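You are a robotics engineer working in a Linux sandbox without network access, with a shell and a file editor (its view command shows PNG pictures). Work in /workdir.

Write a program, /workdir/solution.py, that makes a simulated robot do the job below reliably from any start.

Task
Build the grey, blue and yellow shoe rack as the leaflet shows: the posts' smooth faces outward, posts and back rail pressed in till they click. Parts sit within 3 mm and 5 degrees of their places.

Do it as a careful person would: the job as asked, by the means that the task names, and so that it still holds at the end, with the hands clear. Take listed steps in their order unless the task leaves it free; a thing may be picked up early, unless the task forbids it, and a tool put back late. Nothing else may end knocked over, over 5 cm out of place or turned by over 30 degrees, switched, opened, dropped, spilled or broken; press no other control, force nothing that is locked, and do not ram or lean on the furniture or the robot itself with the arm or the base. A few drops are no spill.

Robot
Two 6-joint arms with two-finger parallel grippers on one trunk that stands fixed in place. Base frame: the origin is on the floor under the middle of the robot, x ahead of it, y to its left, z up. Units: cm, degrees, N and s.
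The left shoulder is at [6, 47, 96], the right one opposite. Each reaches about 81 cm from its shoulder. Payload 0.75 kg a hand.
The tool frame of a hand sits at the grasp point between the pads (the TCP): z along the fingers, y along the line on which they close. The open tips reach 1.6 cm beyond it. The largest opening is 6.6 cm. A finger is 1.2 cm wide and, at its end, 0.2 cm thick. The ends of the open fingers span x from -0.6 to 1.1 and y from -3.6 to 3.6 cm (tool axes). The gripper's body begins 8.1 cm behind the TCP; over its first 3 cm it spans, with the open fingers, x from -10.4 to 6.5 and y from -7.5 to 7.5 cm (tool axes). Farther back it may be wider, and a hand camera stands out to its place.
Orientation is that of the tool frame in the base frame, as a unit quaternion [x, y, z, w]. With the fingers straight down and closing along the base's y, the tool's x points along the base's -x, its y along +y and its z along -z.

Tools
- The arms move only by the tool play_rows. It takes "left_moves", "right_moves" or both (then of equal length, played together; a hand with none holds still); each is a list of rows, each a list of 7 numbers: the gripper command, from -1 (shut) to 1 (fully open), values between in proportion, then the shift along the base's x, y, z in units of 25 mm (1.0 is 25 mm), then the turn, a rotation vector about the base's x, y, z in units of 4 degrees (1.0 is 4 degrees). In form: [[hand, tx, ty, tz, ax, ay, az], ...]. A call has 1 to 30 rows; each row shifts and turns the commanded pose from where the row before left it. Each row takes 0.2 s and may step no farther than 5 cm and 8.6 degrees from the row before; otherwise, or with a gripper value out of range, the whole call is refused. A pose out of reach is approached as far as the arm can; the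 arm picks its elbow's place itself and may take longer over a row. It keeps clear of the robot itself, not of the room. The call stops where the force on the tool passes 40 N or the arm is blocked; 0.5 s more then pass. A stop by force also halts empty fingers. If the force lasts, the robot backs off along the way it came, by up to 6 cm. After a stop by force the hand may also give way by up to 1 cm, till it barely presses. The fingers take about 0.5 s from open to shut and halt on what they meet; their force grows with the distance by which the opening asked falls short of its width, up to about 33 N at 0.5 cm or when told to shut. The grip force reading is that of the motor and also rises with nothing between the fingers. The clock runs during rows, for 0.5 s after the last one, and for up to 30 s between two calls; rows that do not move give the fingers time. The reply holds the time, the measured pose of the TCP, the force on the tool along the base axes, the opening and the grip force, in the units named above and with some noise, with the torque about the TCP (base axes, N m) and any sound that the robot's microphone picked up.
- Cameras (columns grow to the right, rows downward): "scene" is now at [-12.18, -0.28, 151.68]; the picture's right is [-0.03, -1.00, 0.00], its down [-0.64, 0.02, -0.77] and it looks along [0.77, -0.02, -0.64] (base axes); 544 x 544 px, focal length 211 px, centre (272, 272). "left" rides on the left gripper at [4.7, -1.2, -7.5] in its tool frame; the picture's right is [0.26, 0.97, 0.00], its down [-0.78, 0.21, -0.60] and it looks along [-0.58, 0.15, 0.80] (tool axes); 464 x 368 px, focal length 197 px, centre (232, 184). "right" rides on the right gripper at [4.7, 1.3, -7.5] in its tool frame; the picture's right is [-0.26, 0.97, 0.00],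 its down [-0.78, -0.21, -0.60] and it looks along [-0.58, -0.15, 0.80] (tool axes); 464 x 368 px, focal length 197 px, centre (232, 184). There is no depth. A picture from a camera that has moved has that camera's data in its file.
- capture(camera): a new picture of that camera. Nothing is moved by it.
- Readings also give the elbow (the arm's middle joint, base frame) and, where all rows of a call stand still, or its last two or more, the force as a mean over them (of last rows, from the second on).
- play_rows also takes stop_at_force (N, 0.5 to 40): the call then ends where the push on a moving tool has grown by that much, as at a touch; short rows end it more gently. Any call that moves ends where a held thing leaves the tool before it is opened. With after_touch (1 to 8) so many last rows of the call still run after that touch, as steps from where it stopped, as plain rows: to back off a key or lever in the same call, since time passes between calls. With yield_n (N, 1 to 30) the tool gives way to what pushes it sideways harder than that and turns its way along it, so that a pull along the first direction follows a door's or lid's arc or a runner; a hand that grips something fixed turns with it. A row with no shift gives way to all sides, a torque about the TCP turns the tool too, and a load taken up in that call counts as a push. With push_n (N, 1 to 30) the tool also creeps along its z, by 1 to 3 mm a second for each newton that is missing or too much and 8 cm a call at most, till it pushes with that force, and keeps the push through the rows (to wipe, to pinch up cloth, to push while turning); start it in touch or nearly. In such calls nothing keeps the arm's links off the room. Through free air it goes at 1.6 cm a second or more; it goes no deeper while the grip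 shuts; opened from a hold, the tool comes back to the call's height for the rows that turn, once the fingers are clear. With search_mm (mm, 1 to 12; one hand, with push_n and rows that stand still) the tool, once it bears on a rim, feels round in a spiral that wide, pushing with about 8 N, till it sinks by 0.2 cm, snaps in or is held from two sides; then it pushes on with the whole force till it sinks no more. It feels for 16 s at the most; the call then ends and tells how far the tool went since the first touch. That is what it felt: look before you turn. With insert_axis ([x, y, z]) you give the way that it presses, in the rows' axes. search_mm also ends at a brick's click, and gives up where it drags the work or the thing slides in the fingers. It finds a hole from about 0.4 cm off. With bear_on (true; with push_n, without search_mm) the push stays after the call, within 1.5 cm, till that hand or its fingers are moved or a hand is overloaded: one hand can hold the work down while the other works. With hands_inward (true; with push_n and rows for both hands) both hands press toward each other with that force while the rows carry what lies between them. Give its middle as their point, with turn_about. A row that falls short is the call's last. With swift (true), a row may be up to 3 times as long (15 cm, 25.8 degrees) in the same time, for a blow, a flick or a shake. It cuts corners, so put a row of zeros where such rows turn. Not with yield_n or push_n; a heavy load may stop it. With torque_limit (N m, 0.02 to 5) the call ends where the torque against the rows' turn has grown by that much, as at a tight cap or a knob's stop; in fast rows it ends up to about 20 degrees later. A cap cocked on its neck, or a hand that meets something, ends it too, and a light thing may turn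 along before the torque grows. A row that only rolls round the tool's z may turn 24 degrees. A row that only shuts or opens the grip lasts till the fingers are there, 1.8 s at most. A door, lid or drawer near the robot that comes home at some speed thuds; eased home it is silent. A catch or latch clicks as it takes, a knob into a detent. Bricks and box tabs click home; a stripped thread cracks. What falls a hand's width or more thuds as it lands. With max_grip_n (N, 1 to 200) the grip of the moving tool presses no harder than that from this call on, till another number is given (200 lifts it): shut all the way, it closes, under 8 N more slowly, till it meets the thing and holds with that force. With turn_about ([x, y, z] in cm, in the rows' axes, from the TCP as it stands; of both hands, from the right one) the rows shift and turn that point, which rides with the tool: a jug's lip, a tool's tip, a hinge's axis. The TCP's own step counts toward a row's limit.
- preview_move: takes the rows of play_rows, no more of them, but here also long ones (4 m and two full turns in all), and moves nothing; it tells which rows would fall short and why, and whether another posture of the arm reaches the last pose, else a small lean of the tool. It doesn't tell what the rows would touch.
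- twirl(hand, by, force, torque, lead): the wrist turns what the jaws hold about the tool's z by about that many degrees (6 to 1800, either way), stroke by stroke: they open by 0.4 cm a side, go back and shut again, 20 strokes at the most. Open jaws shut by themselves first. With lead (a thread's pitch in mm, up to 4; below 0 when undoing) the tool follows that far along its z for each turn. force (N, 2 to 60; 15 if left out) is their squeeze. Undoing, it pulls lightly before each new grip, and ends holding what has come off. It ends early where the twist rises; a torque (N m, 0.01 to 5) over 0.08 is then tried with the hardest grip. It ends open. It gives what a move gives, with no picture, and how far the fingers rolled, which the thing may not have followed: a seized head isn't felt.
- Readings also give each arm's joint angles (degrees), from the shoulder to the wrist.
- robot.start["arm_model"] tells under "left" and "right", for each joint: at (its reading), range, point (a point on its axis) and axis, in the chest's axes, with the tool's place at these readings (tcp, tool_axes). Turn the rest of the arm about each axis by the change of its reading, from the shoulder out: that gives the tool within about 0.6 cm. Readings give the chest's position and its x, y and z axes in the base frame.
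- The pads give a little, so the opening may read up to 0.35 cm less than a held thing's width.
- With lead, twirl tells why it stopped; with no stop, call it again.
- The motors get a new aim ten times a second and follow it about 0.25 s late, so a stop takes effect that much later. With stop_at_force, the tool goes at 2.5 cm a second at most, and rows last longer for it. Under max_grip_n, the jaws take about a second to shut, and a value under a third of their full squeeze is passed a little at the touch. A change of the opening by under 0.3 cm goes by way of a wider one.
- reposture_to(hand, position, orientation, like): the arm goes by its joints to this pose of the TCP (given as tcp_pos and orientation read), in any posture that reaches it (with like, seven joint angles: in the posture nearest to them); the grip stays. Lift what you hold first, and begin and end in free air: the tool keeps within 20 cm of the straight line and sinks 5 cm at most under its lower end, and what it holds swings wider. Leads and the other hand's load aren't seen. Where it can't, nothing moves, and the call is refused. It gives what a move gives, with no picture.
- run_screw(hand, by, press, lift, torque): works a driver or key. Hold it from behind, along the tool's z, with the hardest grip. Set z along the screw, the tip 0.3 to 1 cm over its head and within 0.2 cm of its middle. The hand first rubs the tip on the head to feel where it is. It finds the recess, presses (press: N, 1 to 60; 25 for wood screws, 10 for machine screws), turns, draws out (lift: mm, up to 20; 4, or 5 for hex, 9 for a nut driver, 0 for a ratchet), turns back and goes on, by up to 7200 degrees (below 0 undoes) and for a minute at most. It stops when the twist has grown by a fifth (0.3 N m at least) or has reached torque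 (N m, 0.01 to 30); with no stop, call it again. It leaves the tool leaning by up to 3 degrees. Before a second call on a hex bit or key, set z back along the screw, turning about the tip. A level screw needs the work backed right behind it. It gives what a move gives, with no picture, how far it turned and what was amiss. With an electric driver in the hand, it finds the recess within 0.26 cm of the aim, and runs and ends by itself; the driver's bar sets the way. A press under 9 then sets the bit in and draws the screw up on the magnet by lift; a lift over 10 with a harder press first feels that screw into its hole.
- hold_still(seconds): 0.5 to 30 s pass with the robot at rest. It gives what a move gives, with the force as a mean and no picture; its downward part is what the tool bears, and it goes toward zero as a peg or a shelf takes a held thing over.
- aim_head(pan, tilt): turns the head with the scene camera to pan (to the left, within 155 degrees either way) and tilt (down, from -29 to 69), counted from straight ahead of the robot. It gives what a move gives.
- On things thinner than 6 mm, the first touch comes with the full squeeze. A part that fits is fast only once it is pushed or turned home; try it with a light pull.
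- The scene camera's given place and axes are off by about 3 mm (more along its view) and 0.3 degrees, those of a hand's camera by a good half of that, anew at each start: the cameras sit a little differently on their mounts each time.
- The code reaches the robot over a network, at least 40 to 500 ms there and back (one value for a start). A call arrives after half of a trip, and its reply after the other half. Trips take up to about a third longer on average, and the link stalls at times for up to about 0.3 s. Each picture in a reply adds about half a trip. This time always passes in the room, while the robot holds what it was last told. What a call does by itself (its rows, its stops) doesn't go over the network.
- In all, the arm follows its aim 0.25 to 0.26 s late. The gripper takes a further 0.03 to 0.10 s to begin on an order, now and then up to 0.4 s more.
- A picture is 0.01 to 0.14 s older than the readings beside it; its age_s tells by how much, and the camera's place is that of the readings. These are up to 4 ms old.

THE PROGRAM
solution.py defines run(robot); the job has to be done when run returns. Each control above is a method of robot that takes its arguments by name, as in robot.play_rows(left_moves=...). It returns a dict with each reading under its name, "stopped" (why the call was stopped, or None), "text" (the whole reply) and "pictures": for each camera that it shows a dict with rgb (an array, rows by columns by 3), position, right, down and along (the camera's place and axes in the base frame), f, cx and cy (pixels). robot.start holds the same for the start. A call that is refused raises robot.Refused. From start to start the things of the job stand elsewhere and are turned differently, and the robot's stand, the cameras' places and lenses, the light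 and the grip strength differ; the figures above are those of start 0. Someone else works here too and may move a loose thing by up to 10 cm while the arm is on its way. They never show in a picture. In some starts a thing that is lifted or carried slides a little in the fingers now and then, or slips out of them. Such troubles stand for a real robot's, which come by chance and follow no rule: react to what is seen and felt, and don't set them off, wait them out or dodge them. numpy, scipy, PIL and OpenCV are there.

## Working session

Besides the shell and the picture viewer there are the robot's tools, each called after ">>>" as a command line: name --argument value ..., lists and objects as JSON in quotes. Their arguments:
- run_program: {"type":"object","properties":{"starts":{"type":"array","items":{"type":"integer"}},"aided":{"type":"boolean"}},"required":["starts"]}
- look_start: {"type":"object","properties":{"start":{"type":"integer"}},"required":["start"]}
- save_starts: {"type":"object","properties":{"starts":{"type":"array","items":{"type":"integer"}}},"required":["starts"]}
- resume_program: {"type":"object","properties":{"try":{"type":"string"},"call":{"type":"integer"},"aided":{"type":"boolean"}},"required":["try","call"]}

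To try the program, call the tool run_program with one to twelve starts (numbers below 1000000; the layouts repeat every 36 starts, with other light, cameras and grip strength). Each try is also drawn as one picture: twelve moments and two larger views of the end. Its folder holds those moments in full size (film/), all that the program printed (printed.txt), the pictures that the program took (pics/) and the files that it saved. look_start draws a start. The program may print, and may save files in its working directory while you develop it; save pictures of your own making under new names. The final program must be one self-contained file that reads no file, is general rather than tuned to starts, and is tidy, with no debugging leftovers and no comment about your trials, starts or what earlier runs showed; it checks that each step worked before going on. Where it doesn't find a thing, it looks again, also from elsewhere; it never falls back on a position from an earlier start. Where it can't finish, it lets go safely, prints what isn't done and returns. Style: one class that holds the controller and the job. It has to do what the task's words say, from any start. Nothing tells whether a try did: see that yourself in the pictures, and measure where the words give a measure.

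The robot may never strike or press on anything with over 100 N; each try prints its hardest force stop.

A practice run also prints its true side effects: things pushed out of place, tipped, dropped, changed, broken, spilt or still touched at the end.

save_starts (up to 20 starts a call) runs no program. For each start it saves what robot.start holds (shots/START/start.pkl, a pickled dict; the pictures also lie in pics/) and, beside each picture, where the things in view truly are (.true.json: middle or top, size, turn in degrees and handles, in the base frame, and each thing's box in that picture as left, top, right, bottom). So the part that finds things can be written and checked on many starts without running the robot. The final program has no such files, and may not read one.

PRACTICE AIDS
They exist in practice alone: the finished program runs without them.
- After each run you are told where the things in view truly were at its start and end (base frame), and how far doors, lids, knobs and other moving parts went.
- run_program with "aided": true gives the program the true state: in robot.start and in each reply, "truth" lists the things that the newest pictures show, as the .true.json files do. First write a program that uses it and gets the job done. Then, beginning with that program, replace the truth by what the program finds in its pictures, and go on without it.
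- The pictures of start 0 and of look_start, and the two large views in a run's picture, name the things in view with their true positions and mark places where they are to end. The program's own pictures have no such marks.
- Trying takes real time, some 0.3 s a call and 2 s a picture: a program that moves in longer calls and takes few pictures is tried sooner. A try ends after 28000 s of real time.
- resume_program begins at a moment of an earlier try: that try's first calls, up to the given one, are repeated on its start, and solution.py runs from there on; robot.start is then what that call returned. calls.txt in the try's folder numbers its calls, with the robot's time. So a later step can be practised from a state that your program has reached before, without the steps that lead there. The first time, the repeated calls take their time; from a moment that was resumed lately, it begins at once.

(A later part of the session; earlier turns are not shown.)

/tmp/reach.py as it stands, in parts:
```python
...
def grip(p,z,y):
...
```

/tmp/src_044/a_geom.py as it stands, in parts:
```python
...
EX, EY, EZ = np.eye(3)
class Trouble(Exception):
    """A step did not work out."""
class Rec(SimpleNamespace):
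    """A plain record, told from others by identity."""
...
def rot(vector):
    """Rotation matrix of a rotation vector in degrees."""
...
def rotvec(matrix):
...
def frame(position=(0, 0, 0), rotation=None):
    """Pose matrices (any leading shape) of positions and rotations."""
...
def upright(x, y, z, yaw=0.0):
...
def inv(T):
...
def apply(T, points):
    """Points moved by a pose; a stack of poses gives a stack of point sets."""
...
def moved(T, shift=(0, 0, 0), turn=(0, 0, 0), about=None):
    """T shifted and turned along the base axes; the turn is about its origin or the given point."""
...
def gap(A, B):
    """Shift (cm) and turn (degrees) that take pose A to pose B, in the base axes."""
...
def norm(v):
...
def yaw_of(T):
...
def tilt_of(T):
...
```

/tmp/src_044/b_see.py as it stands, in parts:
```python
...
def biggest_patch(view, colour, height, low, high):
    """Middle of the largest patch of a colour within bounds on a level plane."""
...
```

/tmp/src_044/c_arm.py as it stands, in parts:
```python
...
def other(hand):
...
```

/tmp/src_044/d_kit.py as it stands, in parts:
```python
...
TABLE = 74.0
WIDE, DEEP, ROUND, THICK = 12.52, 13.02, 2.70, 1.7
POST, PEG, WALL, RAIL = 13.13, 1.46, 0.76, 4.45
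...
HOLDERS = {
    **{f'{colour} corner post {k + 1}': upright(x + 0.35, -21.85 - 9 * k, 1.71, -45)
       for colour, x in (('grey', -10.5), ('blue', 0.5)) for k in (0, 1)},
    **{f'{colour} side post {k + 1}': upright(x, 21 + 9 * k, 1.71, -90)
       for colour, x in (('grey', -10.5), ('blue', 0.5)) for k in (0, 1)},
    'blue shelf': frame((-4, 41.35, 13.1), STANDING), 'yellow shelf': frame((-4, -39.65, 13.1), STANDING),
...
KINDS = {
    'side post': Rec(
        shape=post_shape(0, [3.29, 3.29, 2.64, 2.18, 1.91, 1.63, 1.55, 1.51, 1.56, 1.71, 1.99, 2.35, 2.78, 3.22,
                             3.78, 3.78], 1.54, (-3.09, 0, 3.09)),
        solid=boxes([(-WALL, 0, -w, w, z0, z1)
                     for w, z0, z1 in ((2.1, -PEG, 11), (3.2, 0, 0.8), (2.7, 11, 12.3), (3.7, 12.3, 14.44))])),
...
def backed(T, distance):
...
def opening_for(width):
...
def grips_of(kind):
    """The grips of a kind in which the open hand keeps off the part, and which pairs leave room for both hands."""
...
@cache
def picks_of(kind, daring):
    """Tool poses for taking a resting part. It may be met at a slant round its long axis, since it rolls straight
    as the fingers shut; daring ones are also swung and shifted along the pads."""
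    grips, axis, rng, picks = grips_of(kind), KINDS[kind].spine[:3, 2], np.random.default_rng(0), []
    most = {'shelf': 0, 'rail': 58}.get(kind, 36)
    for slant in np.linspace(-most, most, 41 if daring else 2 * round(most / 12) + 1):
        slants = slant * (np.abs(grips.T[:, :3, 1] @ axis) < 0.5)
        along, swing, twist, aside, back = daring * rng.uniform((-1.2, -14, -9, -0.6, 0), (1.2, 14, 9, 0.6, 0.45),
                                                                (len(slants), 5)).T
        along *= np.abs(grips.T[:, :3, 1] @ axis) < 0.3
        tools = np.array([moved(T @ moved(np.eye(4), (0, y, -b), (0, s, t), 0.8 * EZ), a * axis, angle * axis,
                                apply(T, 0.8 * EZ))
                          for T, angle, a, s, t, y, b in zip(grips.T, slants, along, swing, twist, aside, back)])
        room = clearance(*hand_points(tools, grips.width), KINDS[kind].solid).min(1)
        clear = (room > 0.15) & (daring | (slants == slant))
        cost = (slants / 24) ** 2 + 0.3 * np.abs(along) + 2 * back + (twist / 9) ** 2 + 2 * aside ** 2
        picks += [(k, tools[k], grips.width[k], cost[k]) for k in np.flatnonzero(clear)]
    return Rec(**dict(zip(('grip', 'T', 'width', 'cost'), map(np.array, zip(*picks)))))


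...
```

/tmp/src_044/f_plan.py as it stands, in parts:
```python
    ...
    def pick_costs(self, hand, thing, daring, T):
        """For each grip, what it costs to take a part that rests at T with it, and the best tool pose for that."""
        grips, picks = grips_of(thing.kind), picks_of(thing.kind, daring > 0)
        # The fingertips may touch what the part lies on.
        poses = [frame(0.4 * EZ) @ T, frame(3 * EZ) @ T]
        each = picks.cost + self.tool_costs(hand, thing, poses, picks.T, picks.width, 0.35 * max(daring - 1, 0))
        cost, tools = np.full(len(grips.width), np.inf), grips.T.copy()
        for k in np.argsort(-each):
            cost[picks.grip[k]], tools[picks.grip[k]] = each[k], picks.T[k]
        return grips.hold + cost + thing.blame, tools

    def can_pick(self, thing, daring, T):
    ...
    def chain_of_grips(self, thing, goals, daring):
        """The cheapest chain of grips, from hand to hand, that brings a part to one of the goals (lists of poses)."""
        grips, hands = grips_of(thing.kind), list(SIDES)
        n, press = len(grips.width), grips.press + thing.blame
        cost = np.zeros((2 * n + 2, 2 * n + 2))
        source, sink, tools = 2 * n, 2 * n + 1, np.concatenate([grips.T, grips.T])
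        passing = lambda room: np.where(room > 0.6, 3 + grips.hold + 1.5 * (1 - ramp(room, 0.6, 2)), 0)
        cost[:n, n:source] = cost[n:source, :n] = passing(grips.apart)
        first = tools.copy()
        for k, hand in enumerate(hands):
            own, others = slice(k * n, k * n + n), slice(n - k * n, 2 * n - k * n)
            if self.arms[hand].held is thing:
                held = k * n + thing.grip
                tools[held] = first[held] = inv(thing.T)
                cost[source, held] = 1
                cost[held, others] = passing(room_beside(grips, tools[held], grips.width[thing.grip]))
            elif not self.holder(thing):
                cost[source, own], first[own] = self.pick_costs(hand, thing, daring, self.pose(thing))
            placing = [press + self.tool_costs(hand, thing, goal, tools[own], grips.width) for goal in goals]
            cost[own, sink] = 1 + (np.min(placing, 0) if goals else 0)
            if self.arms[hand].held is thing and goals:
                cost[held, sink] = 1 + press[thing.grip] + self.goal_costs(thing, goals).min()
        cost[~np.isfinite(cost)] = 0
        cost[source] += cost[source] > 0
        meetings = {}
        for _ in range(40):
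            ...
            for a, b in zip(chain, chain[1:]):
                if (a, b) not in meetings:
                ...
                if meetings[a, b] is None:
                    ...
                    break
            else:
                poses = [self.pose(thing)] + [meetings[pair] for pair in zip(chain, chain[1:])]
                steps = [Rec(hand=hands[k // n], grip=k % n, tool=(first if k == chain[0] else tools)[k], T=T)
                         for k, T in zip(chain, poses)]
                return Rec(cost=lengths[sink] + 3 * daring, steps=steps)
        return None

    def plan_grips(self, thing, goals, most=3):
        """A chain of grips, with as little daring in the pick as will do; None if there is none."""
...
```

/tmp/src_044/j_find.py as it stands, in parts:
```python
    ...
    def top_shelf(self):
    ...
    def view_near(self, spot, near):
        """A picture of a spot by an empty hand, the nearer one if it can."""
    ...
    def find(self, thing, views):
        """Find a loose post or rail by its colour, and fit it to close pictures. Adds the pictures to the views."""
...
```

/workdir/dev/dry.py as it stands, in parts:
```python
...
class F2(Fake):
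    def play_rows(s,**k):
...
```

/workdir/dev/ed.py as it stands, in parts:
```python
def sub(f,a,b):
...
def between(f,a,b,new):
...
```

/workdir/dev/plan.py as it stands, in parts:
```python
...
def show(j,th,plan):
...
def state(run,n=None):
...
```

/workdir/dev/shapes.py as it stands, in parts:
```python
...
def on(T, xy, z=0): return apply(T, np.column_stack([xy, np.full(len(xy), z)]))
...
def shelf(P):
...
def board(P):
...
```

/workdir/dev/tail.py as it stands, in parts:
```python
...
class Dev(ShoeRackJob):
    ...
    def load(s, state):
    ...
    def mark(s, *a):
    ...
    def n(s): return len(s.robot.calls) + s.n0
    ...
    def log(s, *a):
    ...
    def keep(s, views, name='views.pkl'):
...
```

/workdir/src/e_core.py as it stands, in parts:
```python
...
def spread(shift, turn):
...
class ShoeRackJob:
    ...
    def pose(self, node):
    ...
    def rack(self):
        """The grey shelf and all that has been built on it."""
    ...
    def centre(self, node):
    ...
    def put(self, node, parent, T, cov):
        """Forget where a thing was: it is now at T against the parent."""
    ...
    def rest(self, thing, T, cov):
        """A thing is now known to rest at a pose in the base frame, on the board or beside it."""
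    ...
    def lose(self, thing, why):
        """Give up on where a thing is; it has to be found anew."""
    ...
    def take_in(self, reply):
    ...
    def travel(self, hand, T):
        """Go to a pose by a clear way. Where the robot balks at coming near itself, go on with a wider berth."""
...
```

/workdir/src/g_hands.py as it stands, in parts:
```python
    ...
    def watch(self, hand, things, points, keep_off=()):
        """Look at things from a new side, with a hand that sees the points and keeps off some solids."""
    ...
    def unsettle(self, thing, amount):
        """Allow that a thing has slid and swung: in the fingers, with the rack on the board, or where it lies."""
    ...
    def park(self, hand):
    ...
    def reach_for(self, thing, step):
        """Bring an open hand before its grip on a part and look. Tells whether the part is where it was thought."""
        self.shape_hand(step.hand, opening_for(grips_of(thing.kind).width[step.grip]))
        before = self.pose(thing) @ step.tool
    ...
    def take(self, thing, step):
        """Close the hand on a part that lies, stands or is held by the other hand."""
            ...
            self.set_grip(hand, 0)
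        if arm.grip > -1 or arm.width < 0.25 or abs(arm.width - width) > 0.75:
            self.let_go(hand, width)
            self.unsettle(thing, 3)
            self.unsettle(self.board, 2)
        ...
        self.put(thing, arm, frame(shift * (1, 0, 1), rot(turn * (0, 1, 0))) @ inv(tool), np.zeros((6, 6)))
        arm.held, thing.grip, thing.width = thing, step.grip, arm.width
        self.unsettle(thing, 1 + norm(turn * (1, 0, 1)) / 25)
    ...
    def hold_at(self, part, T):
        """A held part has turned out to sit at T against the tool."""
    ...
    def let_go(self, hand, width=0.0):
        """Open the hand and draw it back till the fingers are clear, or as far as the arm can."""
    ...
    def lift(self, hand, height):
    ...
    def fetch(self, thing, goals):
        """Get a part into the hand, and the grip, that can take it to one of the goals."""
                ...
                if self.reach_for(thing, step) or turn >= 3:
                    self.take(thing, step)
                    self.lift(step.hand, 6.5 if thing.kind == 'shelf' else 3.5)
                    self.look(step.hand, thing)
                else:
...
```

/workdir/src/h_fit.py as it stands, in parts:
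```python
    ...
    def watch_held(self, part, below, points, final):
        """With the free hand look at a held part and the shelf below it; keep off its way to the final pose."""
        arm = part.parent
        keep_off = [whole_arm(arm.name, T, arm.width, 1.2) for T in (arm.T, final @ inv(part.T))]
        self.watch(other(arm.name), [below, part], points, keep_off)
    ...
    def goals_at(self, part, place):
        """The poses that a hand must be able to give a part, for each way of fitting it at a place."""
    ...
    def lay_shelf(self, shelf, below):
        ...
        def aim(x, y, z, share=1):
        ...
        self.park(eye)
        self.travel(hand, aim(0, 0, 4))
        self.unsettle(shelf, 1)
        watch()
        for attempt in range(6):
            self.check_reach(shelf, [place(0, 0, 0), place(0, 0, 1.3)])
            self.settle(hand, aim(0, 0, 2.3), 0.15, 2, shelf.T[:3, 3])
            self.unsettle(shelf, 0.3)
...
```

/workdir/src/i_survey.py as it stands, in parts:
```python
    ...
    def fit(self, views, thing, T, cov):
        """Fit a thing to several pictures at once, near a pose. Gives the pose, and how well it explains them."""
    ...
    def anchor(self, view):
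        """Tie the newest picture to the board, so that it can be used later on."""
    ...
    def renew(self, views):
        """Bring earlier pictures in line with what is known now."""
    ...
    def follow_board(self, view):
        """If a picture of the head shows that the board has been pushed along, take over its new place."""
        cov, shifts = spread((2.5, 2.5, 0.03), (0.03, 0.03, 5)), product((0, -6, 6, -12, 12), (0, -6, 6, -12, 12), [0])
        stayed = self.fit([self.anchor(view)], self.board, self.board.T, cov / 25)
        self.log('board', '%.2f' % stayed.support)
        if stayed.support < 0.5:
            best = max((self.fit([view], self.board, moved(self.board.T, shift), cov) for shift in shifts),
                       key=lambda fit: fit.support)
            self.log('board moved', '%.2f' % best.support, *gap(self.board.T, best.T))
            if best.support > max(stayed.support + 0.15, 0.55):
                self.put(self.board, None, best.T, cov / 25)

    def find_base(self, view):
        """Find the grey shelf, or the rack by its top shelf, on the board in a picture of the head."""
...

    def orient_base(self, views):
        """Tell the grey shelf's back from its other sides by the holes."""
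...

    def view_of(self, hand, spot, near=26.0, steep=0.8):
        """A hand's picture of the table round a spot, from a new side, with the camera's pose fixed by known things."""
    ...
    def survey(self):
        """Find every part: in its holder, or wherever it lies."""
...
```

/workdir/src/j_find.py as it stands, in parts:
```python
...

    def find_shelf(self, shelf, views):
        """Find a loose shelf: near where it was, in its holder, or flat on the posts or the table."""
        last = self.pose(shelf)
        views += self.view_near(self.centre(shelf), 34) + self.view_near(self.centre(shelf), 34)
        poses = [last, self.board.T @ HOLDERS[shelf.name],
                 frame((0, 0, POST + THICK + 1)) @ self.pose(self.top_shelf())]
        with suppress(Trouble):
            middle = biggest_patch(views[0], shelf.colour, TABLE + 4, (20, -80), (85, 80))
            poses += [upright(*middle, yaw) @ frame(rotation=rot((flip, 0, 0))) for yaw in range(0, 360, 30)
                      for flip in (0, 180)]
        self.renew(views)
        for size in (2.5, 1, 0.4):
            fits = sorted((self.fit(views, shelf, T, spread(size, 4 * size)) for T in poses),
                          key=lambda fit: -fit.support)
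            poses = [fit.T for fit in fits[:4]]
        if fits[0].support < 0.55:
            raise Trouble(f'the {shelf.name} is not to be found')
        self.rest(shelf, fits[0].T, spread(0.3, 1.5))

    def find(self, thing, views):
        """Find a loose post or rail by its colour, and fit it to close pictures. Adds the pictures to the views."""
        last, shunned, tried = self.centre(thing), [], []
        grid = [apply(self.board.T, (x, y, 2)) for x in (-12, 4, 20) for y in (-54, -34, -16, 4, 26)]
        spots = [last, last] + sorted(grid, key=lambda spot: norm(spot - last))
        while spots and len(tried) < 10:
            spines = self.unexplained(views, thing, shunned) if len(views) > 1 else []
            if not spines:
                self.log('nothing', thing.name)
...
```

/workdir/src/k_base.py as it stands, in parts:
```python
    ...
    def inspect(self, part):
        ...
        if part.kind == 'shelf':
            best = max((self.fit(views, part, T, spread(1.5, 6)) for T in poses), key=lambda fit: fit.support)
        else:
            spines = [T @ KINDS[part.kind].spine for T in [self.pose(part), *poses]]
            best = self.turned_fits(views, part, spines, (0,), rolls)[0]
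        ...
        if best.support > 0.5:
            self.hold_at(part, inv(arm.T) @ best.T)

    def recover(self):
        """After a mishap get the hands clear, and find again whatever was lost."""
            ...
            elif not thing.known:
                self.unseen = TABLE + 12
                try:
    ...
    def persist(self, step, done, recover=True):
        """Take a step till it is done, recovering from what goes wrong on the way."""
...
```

```bash
cd /workdir; python3 - <<'E'
exec(open('/workdir/dev/ed.py').read())
between('src/i_survey.py','        cov, shifts = spread((2.5','    def find_base(self','''        cov, shifts = spread((2.5, 2.5, 0.03), (0.03, 0.03, 5)), product((0, -6, 6, -12, 12), (0, -6, 6, -12, 12), [0])
        stayed = self.fit([self.anchor(view)], self.board, self.board.T, cov / 100)
        best = max((self.fit([view], self.board, moved(self.board.T, shift), cov) for shift in shifts),
                   key=lambda fit: fit.support)
        self.log('board', '%.2f %.2f' % (stayed.support, best.support), *gap(self.board.T, best.T))
        if best.support > max(stayed.support + 0.12, 0.6) and norm(gap(self.board.T, best.T)[0]) > 1.2:
            self.put(self.board, None, best.T, cov / 25)

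''')
E
dev/mk.sh dev/x12.py;python3 dev/plan.py "RUNS=['044_start1032','044_start1042','044_start1035','044_start1039','044_start1010']; exec(open('/tmp/fb.py').read())" | grep -e '->'; ls runs/039_start1014/film; python3 - <<'E'
import cv2,glob,numpy as np
fs=sorted(glob.glob('/workdir/runs/039_start1014/film/*'))
print([ (f.split('/')[-1],cv2.imread(f).shape) for f in fs if f.endswith('png')])
E
python3 dev/dv.py 036_start12 248r,263r,287r 3
```

```text
   (0, 0, 0) -> [0. 0. 0.] [0. 0. 0.] 1.0 s
   (1, -3, 0) -> [-0.1   0.24  0.07] [ 0.03  0.04 -0.06] 1.0 s
   (-4, 13, 0) -> [-0.13  0.25  0.05] [-0.   -0.01 -0.22] 0.8 s
   (0, 0, 0) -> [0. 0. 0.] [0. 0. 0.] 0.9 s
   (1, -3, 0) -> [-0.22 -0.08  0.05] [0.03 0.   0.19] 0.9 s
   (-4, 13, 0) -> [-0.23 -0.11  0.05] [-0.01 -0.03  0.12] 1.2 s
   (0, 0, 0) -> [0. 0. 0.] [0. 0. 0.] 1.1 s
   (1, -3, 0) -> [-0.13 -0.04  0.04] [ 0.02 -0.04  0.05] 0.9 s
   (-4, 13, 0) -> [-0.1  -0.04  0.04] [-0.01 -0.03 -0.02] 0.8 s
   (0, 0, 0) -> [0. 0. 0.] [0. 0. 0.] 1.0 s
   (1, -3, 0) -> [ 0.05 -0.06  0.01] [ 0.01 -0.    0.15] 0.9 s
   (-4, 13, 0) -> [ 0.01 -0.02  0.04] [ 0.   -0.02  0.12] 1.1 s
   (0, 0, 0) -> [0. 0. 0.] [0. 0. 0.] 1.4 s
   (1, -3, 0) -> [-0.03 -0.03  0.01] [-0.01  0.02  0.04] 1.3 s
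   (-4, 13, 0) -> [-0.06  0.06  0.03] [0.   0.   0.04] 1.3 s
00_0s.png
01_45s.png
02_94s.png
03_157s.png
04_225s.png
05_298s.png
06_417s.png
07_574s.png
08_757s.png
09_943s.png
10_1102s.png
11_1236s.png
[('00_0s.png', (400, 640, 3)), ('01_45s.png', (400, 640, 3)), ('02_94s.png', (400, 640, 3)), ('03_157s.png', (400, 640, 3)), ('04_225s.png', (400, 640, 3)), ('05_298s.png', (400, 640, 3)), ('06_417s.png', (400, 640, 3)), ('07_574s.png', (400, 640, 3)), ('08_757s.png', (400, 640, 3)), ('09_943s.png', (400, 640, 3)), ('10_1102s.png', (400, 640, 3)), ('11_1236s.png', (400, 640, 3))]
no /workdir/runs/036_start12/dbg/287.png[ WARN:0@0.024] global loadsave.cpp:275 findDecoder imread_('/workdir/runs/036_start12/dbg/287.png'): can't open/read file: check file path/integrity
```

View /workdir/runs/039_start1014/film.png

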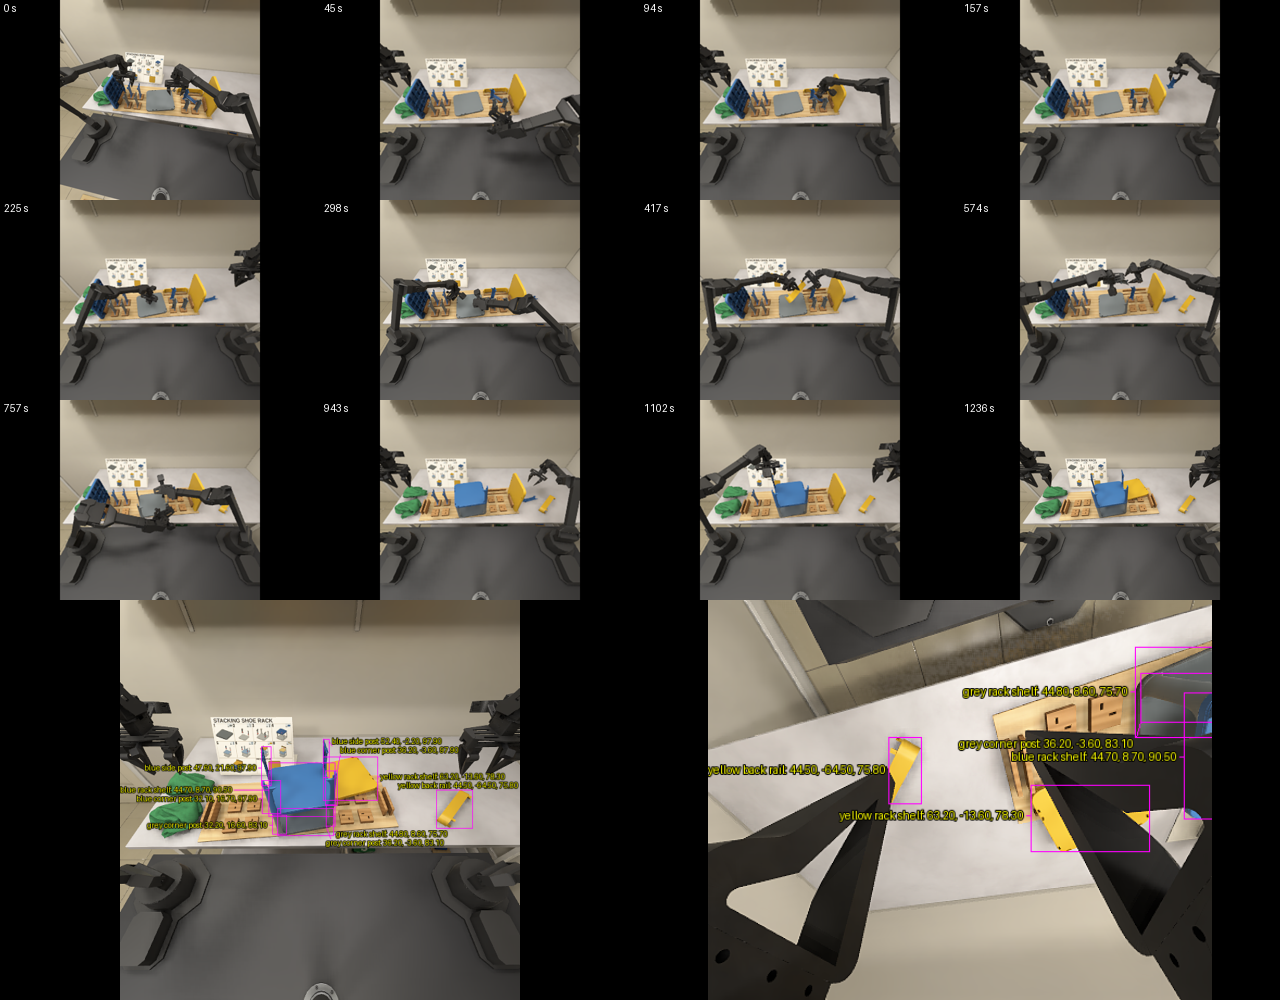

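```bash
cd /workdir; python3 - <<'E'
exec(open('/workdir/dev/ed.py').read())
sub('src/d_kit.py','''@cache
def picks_of(kind, daring):
    """Tool poses for taking a resting part. It may be met at a slant round its long axis, since it rolls straight
    as the fingers shut; daring ones are also swung and shifted along the pads."""
    grips, axis, rng, picks = grips_of(kind), KINDS[kind].spine[:3, 2], np.random.default_rng(0), []
    most''','''def scoops():
    """Picks of a lying shelf: at a slant and wide open, with one finger just under an edge."""
    for (k, T), up, slant, back in product(enumerate(grips_of('shelf').T), (1, -1), range(10, 46, 7), (0, 0.6, 1.2)):
        out = np.trunc(T[:3, 3] / 10.5)
        if out @ T[:3, 2] < -0.9:
            corner = T[:3, 3] + 1.6 * out - up * THICK / 2 * EZ
            tool = moved(moved(backed(T, back), 2.05 * up * EZ), turn=up * slant * np.cross(out, EZ), about=corner)
            yield k, tool, 4.4, slant / 20 + 2.5 * back


def slanted(kind, daring):
    """Picks of a part that may be met at a slant round its long axis, since it rolls straight as the fingers shut.
    Daring ones are also swung and shifted along the pads."""
    grips, axis, rng = grips_of(kind), KINDS[kind].spine[:3, 2], np.random.default_rng(0)
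    most''')
sub('src/d_kit.py','''        picks += [(k, tools[k], grips.width[k], cost[k]) for k in np.flatnonzero(clear)]
    return Rec(''','''        yield from ((k, tools[k], grips.width[k], cost[k]) for k in np.flatnonzero(clear))


@cache
def picks_of(kind, daring):
    """Tool poses for taking a resting part, each with the grip that comes of it, the width to allow for, and a cost."""
    picks = scoops() if kind == 'shelf' and daring else slanted(kind, daring)
    return Rec(''')
sub('src/f_plan.py','''        """For each grip, what it costs to take a part that rests at T with it, and the best tool pose for that."""
        grips, picks = grips_of(thing.kind), picks_of(thing.kind, daring > 0)
        # The fingertips may touch what the part lies on.
        poses = [frame(0.4 * EZ) @ T, frame(3 * EZ) @ T]
''','''        """For each grip, what it costs to take a part that rests at T with it, and the best tool pose and width."""
        grips, picks = grips_of(thing.kind), picks_of(thing.kind, daring > 0)
        # The fingertips may touch what the part lies on.
        poses = [frame(rise * EZ) @ T for rise in ((0.3, 5, 12) if thing.kind == 'shelf' and daring else (0.4, 3))]
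''')
sub('src/f_plan.py','''        cost, tools = np.full(len(grips.width), np.inf), grips.T.copy()
        for k in np.argsort(-each):
            cost[picks.grip[k]], tools[picks.grip[k]] = each[k], picks.T[k]
        return grips.hold + cost + thing.blame, tools
''','''        cost, tools, widths = np.full(len(grips.width), np.inf), grips.T.copy(), grips.width.copy()
        for k in np.argsort(-each):
            cost[picks.grip[k]], tools[picks.grip[k]], widths[picks.grip[k]] = each[k], picks.T[k], picks.width[k]
        return grips.hold + cost + thing.blame, tools, widths
''')
sub('src/f_plan.py','''        first = tools.copy()
''','''        first, widths = tools.copy(), np.tile(grips.width, 2)
''')
sub('src/f_plan.py','cost[source, own], first[own] = self.pick_costs','cost[source, own], first[own], widths[own] = self.pick_costs')
sub('src/f_plan.py','''                poses = [self.pose(thing)] + [meetings[pair] for pair in zip(chain, chain[1:])]
                steps = [Rec(hand=hands[k // n], grip=k % n, tool=(first if k == chain[0] else tools)[k], T=T)
                         for k, T in zip(chain, poses)]
''','''                steps = [Rec(hand=hands[k // n], grip=k % n, tool=first[k], width=widths[k]) for k in chain[:1]]
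                steps += [Rec(hand=hands[k // n], grip=k % n, tool=tools[k], width=grips.width[k % n], T=meetings[a, k])
                          for a, k in zip(chain, chain[1:])]
''')
sub('src/g_hands.py','opening_for(grips_of(thing.kind).width[step.grip]))','opening_for(step.width))')
sub('src/g_hands.py','''        if arm.grip > -1 or arm.width < 0.25 or abs(arm.width - width) > 0.75:
            self.let_go(hand, width)
''','''        if arm.grip > -1 or not max(width - 0.75, 0.25) < arm.width < step.width + 0.75:
            self.let_go(hand, step.width)
''')
sub('src/g_hands.py','arm.held, thing.grip, thing.width = thing, step.grip, arm.width','arm.held, thing.grip, thing.width = thing, step.grip, min(arm.width, width + 0.75)')
sub('src/g_hands.py','''                    self.take(thing, step)
                    self.lift(step.hand, 6.5 if thing.kind == 'shelf' else 3.5)
''','''                    lowest = lambda: apply(self.pose(thing), thing.shape.V)[:, 2].min()
                    clear = lowest() + (6.5 if thing.kind == 'shelf' else 3.5)
                    self.take(thing, step)
                    self.lift(step.hand, max(clear - lowest(), 3.5))
''')
# orientation
between('src/i_survey.py','    def orient_base(self','    def view_of(self','''    def oriented(self, views, shelf, T, flips=(0, 180)):
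        """Of the ways round that a shelf can be at a pose, fit the one that its holes and outline speak for."""
        self.renew(views)
        turns = [moved(np.eye(4), turn=rotvec(rot((flip, 0, 0)) @ rot((0, 0, yaw))), about=shelf.middle)
                 for flip in flips for yaw in (0, 90, 180, 270)]
        fits = [self.fit(views, shelf, T @ turn, spread((0.3, 0.3, 0.05), (0.05, 0.05, 1))) for turn in turns]
        self.log('orient', *['%.2f/%.2f(%d)' % (fit.support, fit.holes[0] / max(fit.holes[1], 1), fit.holes[1]) for fit in fits])
        return max(fits, key=lambda fit: fit.support + (fit.holes[0] + 2) / (fit.holes[1] + 5))

    def orient_base(self, views):
        """Tell the grey shelf's back from its other sides by the holes."""
        T = self.oriented(views, self.base, self.pose(self.base), [0]).T
        if norm(gap(T, self.pose(self.base))[1]) > 45:
            self.rest(self.base, T, spread((0.3, 0.3, 0.05), (0.05, 0.05, 1)))

''')
between('src/j_find.py','    def find_shelf(self','    def find(self','''    def find_shelf(self, shelf, views):
        """Find a loose shelf: near where it was, in its holder, on the posts, or lying or leaning anywhere."""
        spot, patch = self.centre(shelf), lambda view, z: biggest_patch(view, shelf.colour, z, (15, -90), (95, 80))
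        for _ in range(3):
            with suppress(Trouble):
                spot = patch(views[-1], TABLE + 6)
            views += self.view_near(spot, 36)
        self.renew(views)
        poses = [self.pose(shelf), self.board.T @ HOLDERS[shelf.name],
                 frame((0, 0, POST + THICK + 1)) @ self.pose(self.top_shelf())]
        for view, tilt in product((views[0], views[-1]), (0, 22, 45, 70)):
            with suppress(Trouble):
                middle = patch(view, TABLE + 4 + 11 * np.sin(np.radians(tilt)))
                poses += [frame(middle, rot((0, 0, yaw)) @ rot((tilt, 0, 0)))
                          for yaw in (range(0, 360, 30) if tilt else range(0, 90, 15))]
        for size in (2.5, 1.5, 0.6):
            fits = sorted((self.fit(views, shelf, T, spread(size, 4 * size)) for T in poses),
                          key=lambda fit: -fit.support)
            poses = [fit.T for fit in fits[:6]]
        best = self.oriented(views, shelf, poses[0])
        self.log('shelf', *['%.2f' % fit.support for fit in (*fits[:3], best)], best.T[:3, 3], tilt_of(best.T), yaw_of(best.T))
        if best.support < 0.55:
            raise Trouble(f'the {shelf.name} is not to be found')
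        self.rest(shelf, best.T, spread(0.3, 1.5))
        shelf.face = -1

''')
sub('src/k_base.py','''            best = max((self.fit(views, part, T, spread(1.5, 6)) for T in poses), key=lambda fit: fit.support)
''','''            best = max((self.fit(views, part, T, spread(1.5, 6)) for T in poses), key=lambda fit: fit.support)
            best = self.oriented(views, part, best.T) if unsure else best
''')
sub('src/k_base.py','''        arm = part.parent
        rolls =''','''        arm, unsure = part.parent, part.face < 0
        rolls =''')
sub('src/k_base.py','''            self.hold_at(part, inv(arm.T) @ best.T)
''','''            self.hold_at(part, inv(arm.T) @ best.T)
            part.face -= unsure and part.kind == 'shelf' and best.holes[1] < 20
''')
sub('src/k_base.py','self.unseen = TABLE + 12',"self.unseen = TABLE + (26 if thing.kind == 'shelf' else 12)")
sub('src/h_fit.py','''        self.travel(hand, aim(0, 0, 4))
        self.unsettle(shelf, 1)
''','''        self.travel(hand, aim(0, 0, 4))
        if shelf.face < 0:
            shelf.known = False
            raise Trouble(f'the {shelf.name} has fallen and may be the wrong way round')
        self.unsettle(shelf, 1)
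''')
E
grep -n "pick_costs" src/*.py; grep -n "step\.T\b" src/*.py
cat > dev/x14.py <<'E'
class Exp(Dev):
    """drop a shelf on the way, and get it back"""
    armed = 0
    def play(s, moves, **o):
        hand = next(iter(moves)); arm = s.arms[hand]
        if s.armed and arm.held and len(moves[hand]) > 14:
            s.armed = 0; k = int(len(moves[hand]) * s.luck.uniform(0.15, 0.9)); rows = [np.array(r) for r in moves[hand][:k + 3]]
            for r in rows[k:]: r[0] = 0
            for first in range(0, len(rows), 30): s.take_in(s.robot.play_rows(**{hand + '_moves': np.array(rows[first:first + 30]).tolist()}))
            s.take_in(s.robot.play_rows(**{hand + '_moves': [[0.2, 0, 0, 0, 0, 0, 0]] * 5}))
            s.take_in(s.robot.play_rows(**{hand + '_moves': [[-1, 0, 0, 0, 0, 0, 0]] * 3}))
            s.log('DROP at', arm.T[:3, 3], arm.width)
            if arm.width < 0.25: s.lose(arm.held, 'has slipped out of the fingers')
            s.armed = 1; return 'again'
        return super().play(moves, **o)
    def find_shelf(s, shelf, views):
        try: super().find_shelf(shelf, views)
        finally:
            s.keep(views, 'views%d.pkl' % s.n())
            s.log('TRUE', [(t['centre'], t['tilt'], t['yaw']) for t in s.robot.alltruth if t['name'] == shelf.colour + ' rack shelf'][-1])
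    def go(s):
        s.robot.cap = 260
        s.luck = np.random.default_rng(int(1e4 * abs(s.reply['left_tcp_pos'][0] * s.reply['right_tcp_pos'][1])))
        s.survey(); shelf = s.things[s.luck.choice(['blue shelf', 'yellow shelf', 'yellow shelf'])]
        place = s.board.T @ upright(-4, 0, 1.7 + 14.83 * (1 if shelf.colour == 'blue' else 2), 90); s.armed = 1; s.done = False
        def step():
            s.mark('step'); hand = s.fetch(shelf, s.goals_at(shelf, place)); s.park(other(hand)); s.travel(hand, frame(4 * EZ) @ place @ inv(shelf.T))
            if shelf.face < 0:
                shelf.known = False; raise Trouble('may be the wrong way round')
            s.unsettle(shelf, 1); s.watch(other(hand), [shelf], apply(s.pose(shelf), shelf.shape.V[::9])); s.done = True
            t = [t for t in s.robot.truth if t['name'] == shelf.colour + ' rack shelf']
            s.log('RESULT', s.centre(shelf), round(tilt_of(s.pose(shelf))), round(yaw_of(s.pose(shelf))), [(u['centre'], u['tilt'], u['yaw']) for u in t])
        s.persist(step, lambda: s.done)
E
dev/mk.sh dev/x14.py; cat > /tmp/t1.py <<'E'
j=state('044_start1010',[k for k in pickle.load(open('/workdir/runs/044_start1010/log.pkl','rb'))['states'] if k>0][10]); print([t.name for t in j.rack()])
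sh=j.things['yellow shelf']; t0=time.time(); print(len(picks_of('shelf',True).T), time.time()-t0)
for T in (upright(16,-24,2.48+1.7,20), upright(-5,-24,1.67+1.7,0), upright(-5,25,1.67+1.7,10), upright(0,-60,-.9+1.7,0), upright(5,-50,5,0)@frame(rotation=rot((14,0,0)))):
    j.rest(sh,j.board.T@T,spread(.3,1)); t0=time.time(); p=j.plan_grips(sh,j.goals_at(sh,j.pose(j.base)@frame((0,0,29.66))))
    print(T[:3,3],p and (show(j,sh,p),(j.pose(sh)@p.steps[0].tool)[:3,2:].T,p.steps[0].width),'%.1f s'%(time.time()-t0))
E
python3 dev/plan.py "exec(open('/tmp/t1.py').read())"
```

```text
src/f_plan.py:23:    def pick_costs(self, hand, thing, daring, T):
src/f_plan.py:35:        return any(np.isfinite(self.pick_costs(hand, thing, daring, T)[0]).any() for hand in SIDES)
src/f_plan.py:82:                cost[source, own], first[own], widths[own] = self.pick_costs(hand, thing, daring, self.pose(thing))
src/k_base.py:53:        cost = {k: cost[k] + self.pick_costs(hand, thing, 0, resting[free[k]])[0].min() for k in np.argsort(cost)[:20]}
src/k_base.py:115:        costs = [min(self.pick_costs(hand, thing, 1, frame(shift) @ T)[0].min() for hand in SIDES) + norm(shift) / 6
src/g_hands.py:212:                self.travel(holder, step.T @ inv(thing.T))
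['grey shelf', 'grey corner post 1', 'grey corner post 2', 'grey side post 1', 'grey side post 2', 'blue shelf']
4608 0.9241247177124023
[ 16.   -24.     4.18] ('13.8 r(-5,-11,-1|0.4 0.9 0.0 w2) > l(-1,11,-1|-0.0 -1.0 0.0 w2)', array([[  0.12,   0.81,  -0.57],
       [ 63.93, -40.34,  79.05]]), np.float64(4.4)) 0.3 s
[ -5.   -24.     3.37] ('18.8 r(9,-11,-1|-0.4 0.9 0.0 w2) > l(-1,11,-1|-0.0 -1.0 0.0 w2)', array([[ -0.36,   0.66,  -0.66],
       [ 53.81, -38.42,  77.51]]), np.float64(4.4)) 0.9 s
[-5.   25.    3.37] None 0.9 s
[  0.  -60.    0.8] None 0.5 s
[  5. -50.   5.] ('6.5 r(-11,-1,-1|1.0 -0.0 0.0 w2)', array([[  0.92,   0.08,  -0.39],
       [ 44.1 , -55.93,  79.84]]), np.float64(4.4)) 0.2 s
3.8 s
```

```bash
cd /workdir && wc -l src/*.py solution.py && cat dev/x14.py && cat dev/mk.sh && cat dev/nt.sh
```

```text
   210 src/a_geom.py
   349 src/b_see.py
   167 src/c_arm.py
   316 src/d_kit.py
   350 src/e_core.py
   157 src/f_plan.py
   217 src/g_hands.py
   219 src/h_fit.py
   144 src/i_survey.py
   159 src/j_find.py
   324 src/k_base.py
  2811 solution.py
  5423 total
class Exp(Dev):
    """drop a shelf on the way, and get it back"""
    armed = 0
    def play(s, moves, **o):
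        hand = next(iter(moves)); arm = s.arms[hand]
        if s.armed and arm.held and len(moves[hand]) > 14:
            s.armed = 0; k = int(len(moves[hand]) * s.luck.uniform(0.15, 0.9)); rows = [np.array(r) for r in moves[hand][:k + 3]]
            for r in rows[k:]: r[0] = 0
            for first in range(0, len(rows), 30): s.take_in(s.robot.play_rows(**{hand + '_moves': np.array(rows[first:first + 30]).tolist()}))
            s.take_in(s.robot.play_rows(**{hand + '_moves': [[0.2, 0, 0, 0, 0, 0, 0]] * 5}))
            s.take_in(s.robot.play_rows(**{hand + '_moves': [[-1, 0, 0, 0, 0, 0, 0]] * 3}))
            s.log('DROP at', arm.T[:3, 3], arm.width)
            if arm.width < 0.25: s.lose(arm.held, 'has slipped out of the fingers')
            s.armed = 1; return 'again'
        return super().play(moves, **o)
    def find_shelf(s, shelf, views):
        try: super().find_shelf(shelf, views)
        finally:
            s.keep(views, 'views%d.pkl' % s.n())
            s.log('TRUE', [(t['centre'], t['tilt'], t['yaw']) for t in s.robot.alltruth if t['name'] == shelf.colour + ' rack shelf'][-1])
    def go(s):
        s.robot.cap = 260
        s.luck = np.random.default_rng(int(1e4 * abs(s.reply['left_tcp_pos'][0] * s.reply['right_tcp_pos'][1])))
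        s.survey(); shelf = s.things[s.luck.choice(['blue shelf', 'yellow shelf', 'yellow shelf'])]
        place = s.board.T @ upright(-4, 0, 1.7 + 14.83 * (1 if shelf.colour == 'blue' else 2), 90); s.armed = 1; s.done = False
        def step():
            s.mark('step'); hand = s.fetch(shelf, s.goals_at(shelf, place)); s.park(other(hand)); s.travel(hand, frame(4 * EZ) @ place @ inv(shelf.T))
            if shelf.face < 0:
                shelf.known = False; raise Trouble('may be the wrong way round')
            s.unsettle(shelf, 1); s.watch(other(hand), [shelf], apply(s.pose(shelf), shelf.shape.V[::9])); s.done = True
            t = [t for t in s.robot.truth if t['name'] == shelf.colour + ' rack shelf']
            s.log('RESULT', s.centre(shelf), round(tilt_of(s.pose(shelf))), round(yaw_of(s.pose(shelf))), [(u['centre'], u['tilt'], u['yaw']) for u in t])
        s.persist(step, lambda: s.done)
#!/bin/bash
# mk.sh experiment-file : build a development solution.py
cd /workdir; cat src/*.py dev/tail.py "$@" > solution.py; python3 -c "import ast;ast.parse(open('solution.py').read())"
#!/bin/bash
# nt.sh run [from [to]] : notes without the routine lines; X= extra pattern to drop, ALL=1 keeps looks
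for r in /workdir/runs/$1; do echo "== $(basename $r)"; sed -E 's/\{.*\}//; s/(force )?stops so far: [0-9]*, the hardest at [0-9]* N//; s/  */ /g' $r/notes.txt | awk -F'[][]' -v a=${2:-0} -v b=${3:-99999} '/^\[/{on=($2>=a&&$2<=b)} /^\[/&&on' | grep -v -E "play (left|right)?( right)? *\|? *$|${X:-zzz}" | ([ -n "$ALL" ] && cat || grep -v -E "\] (look|holder|lines|orient| stroke|stroke|upright|play)") | cut -c1-${W:-130}; done
```

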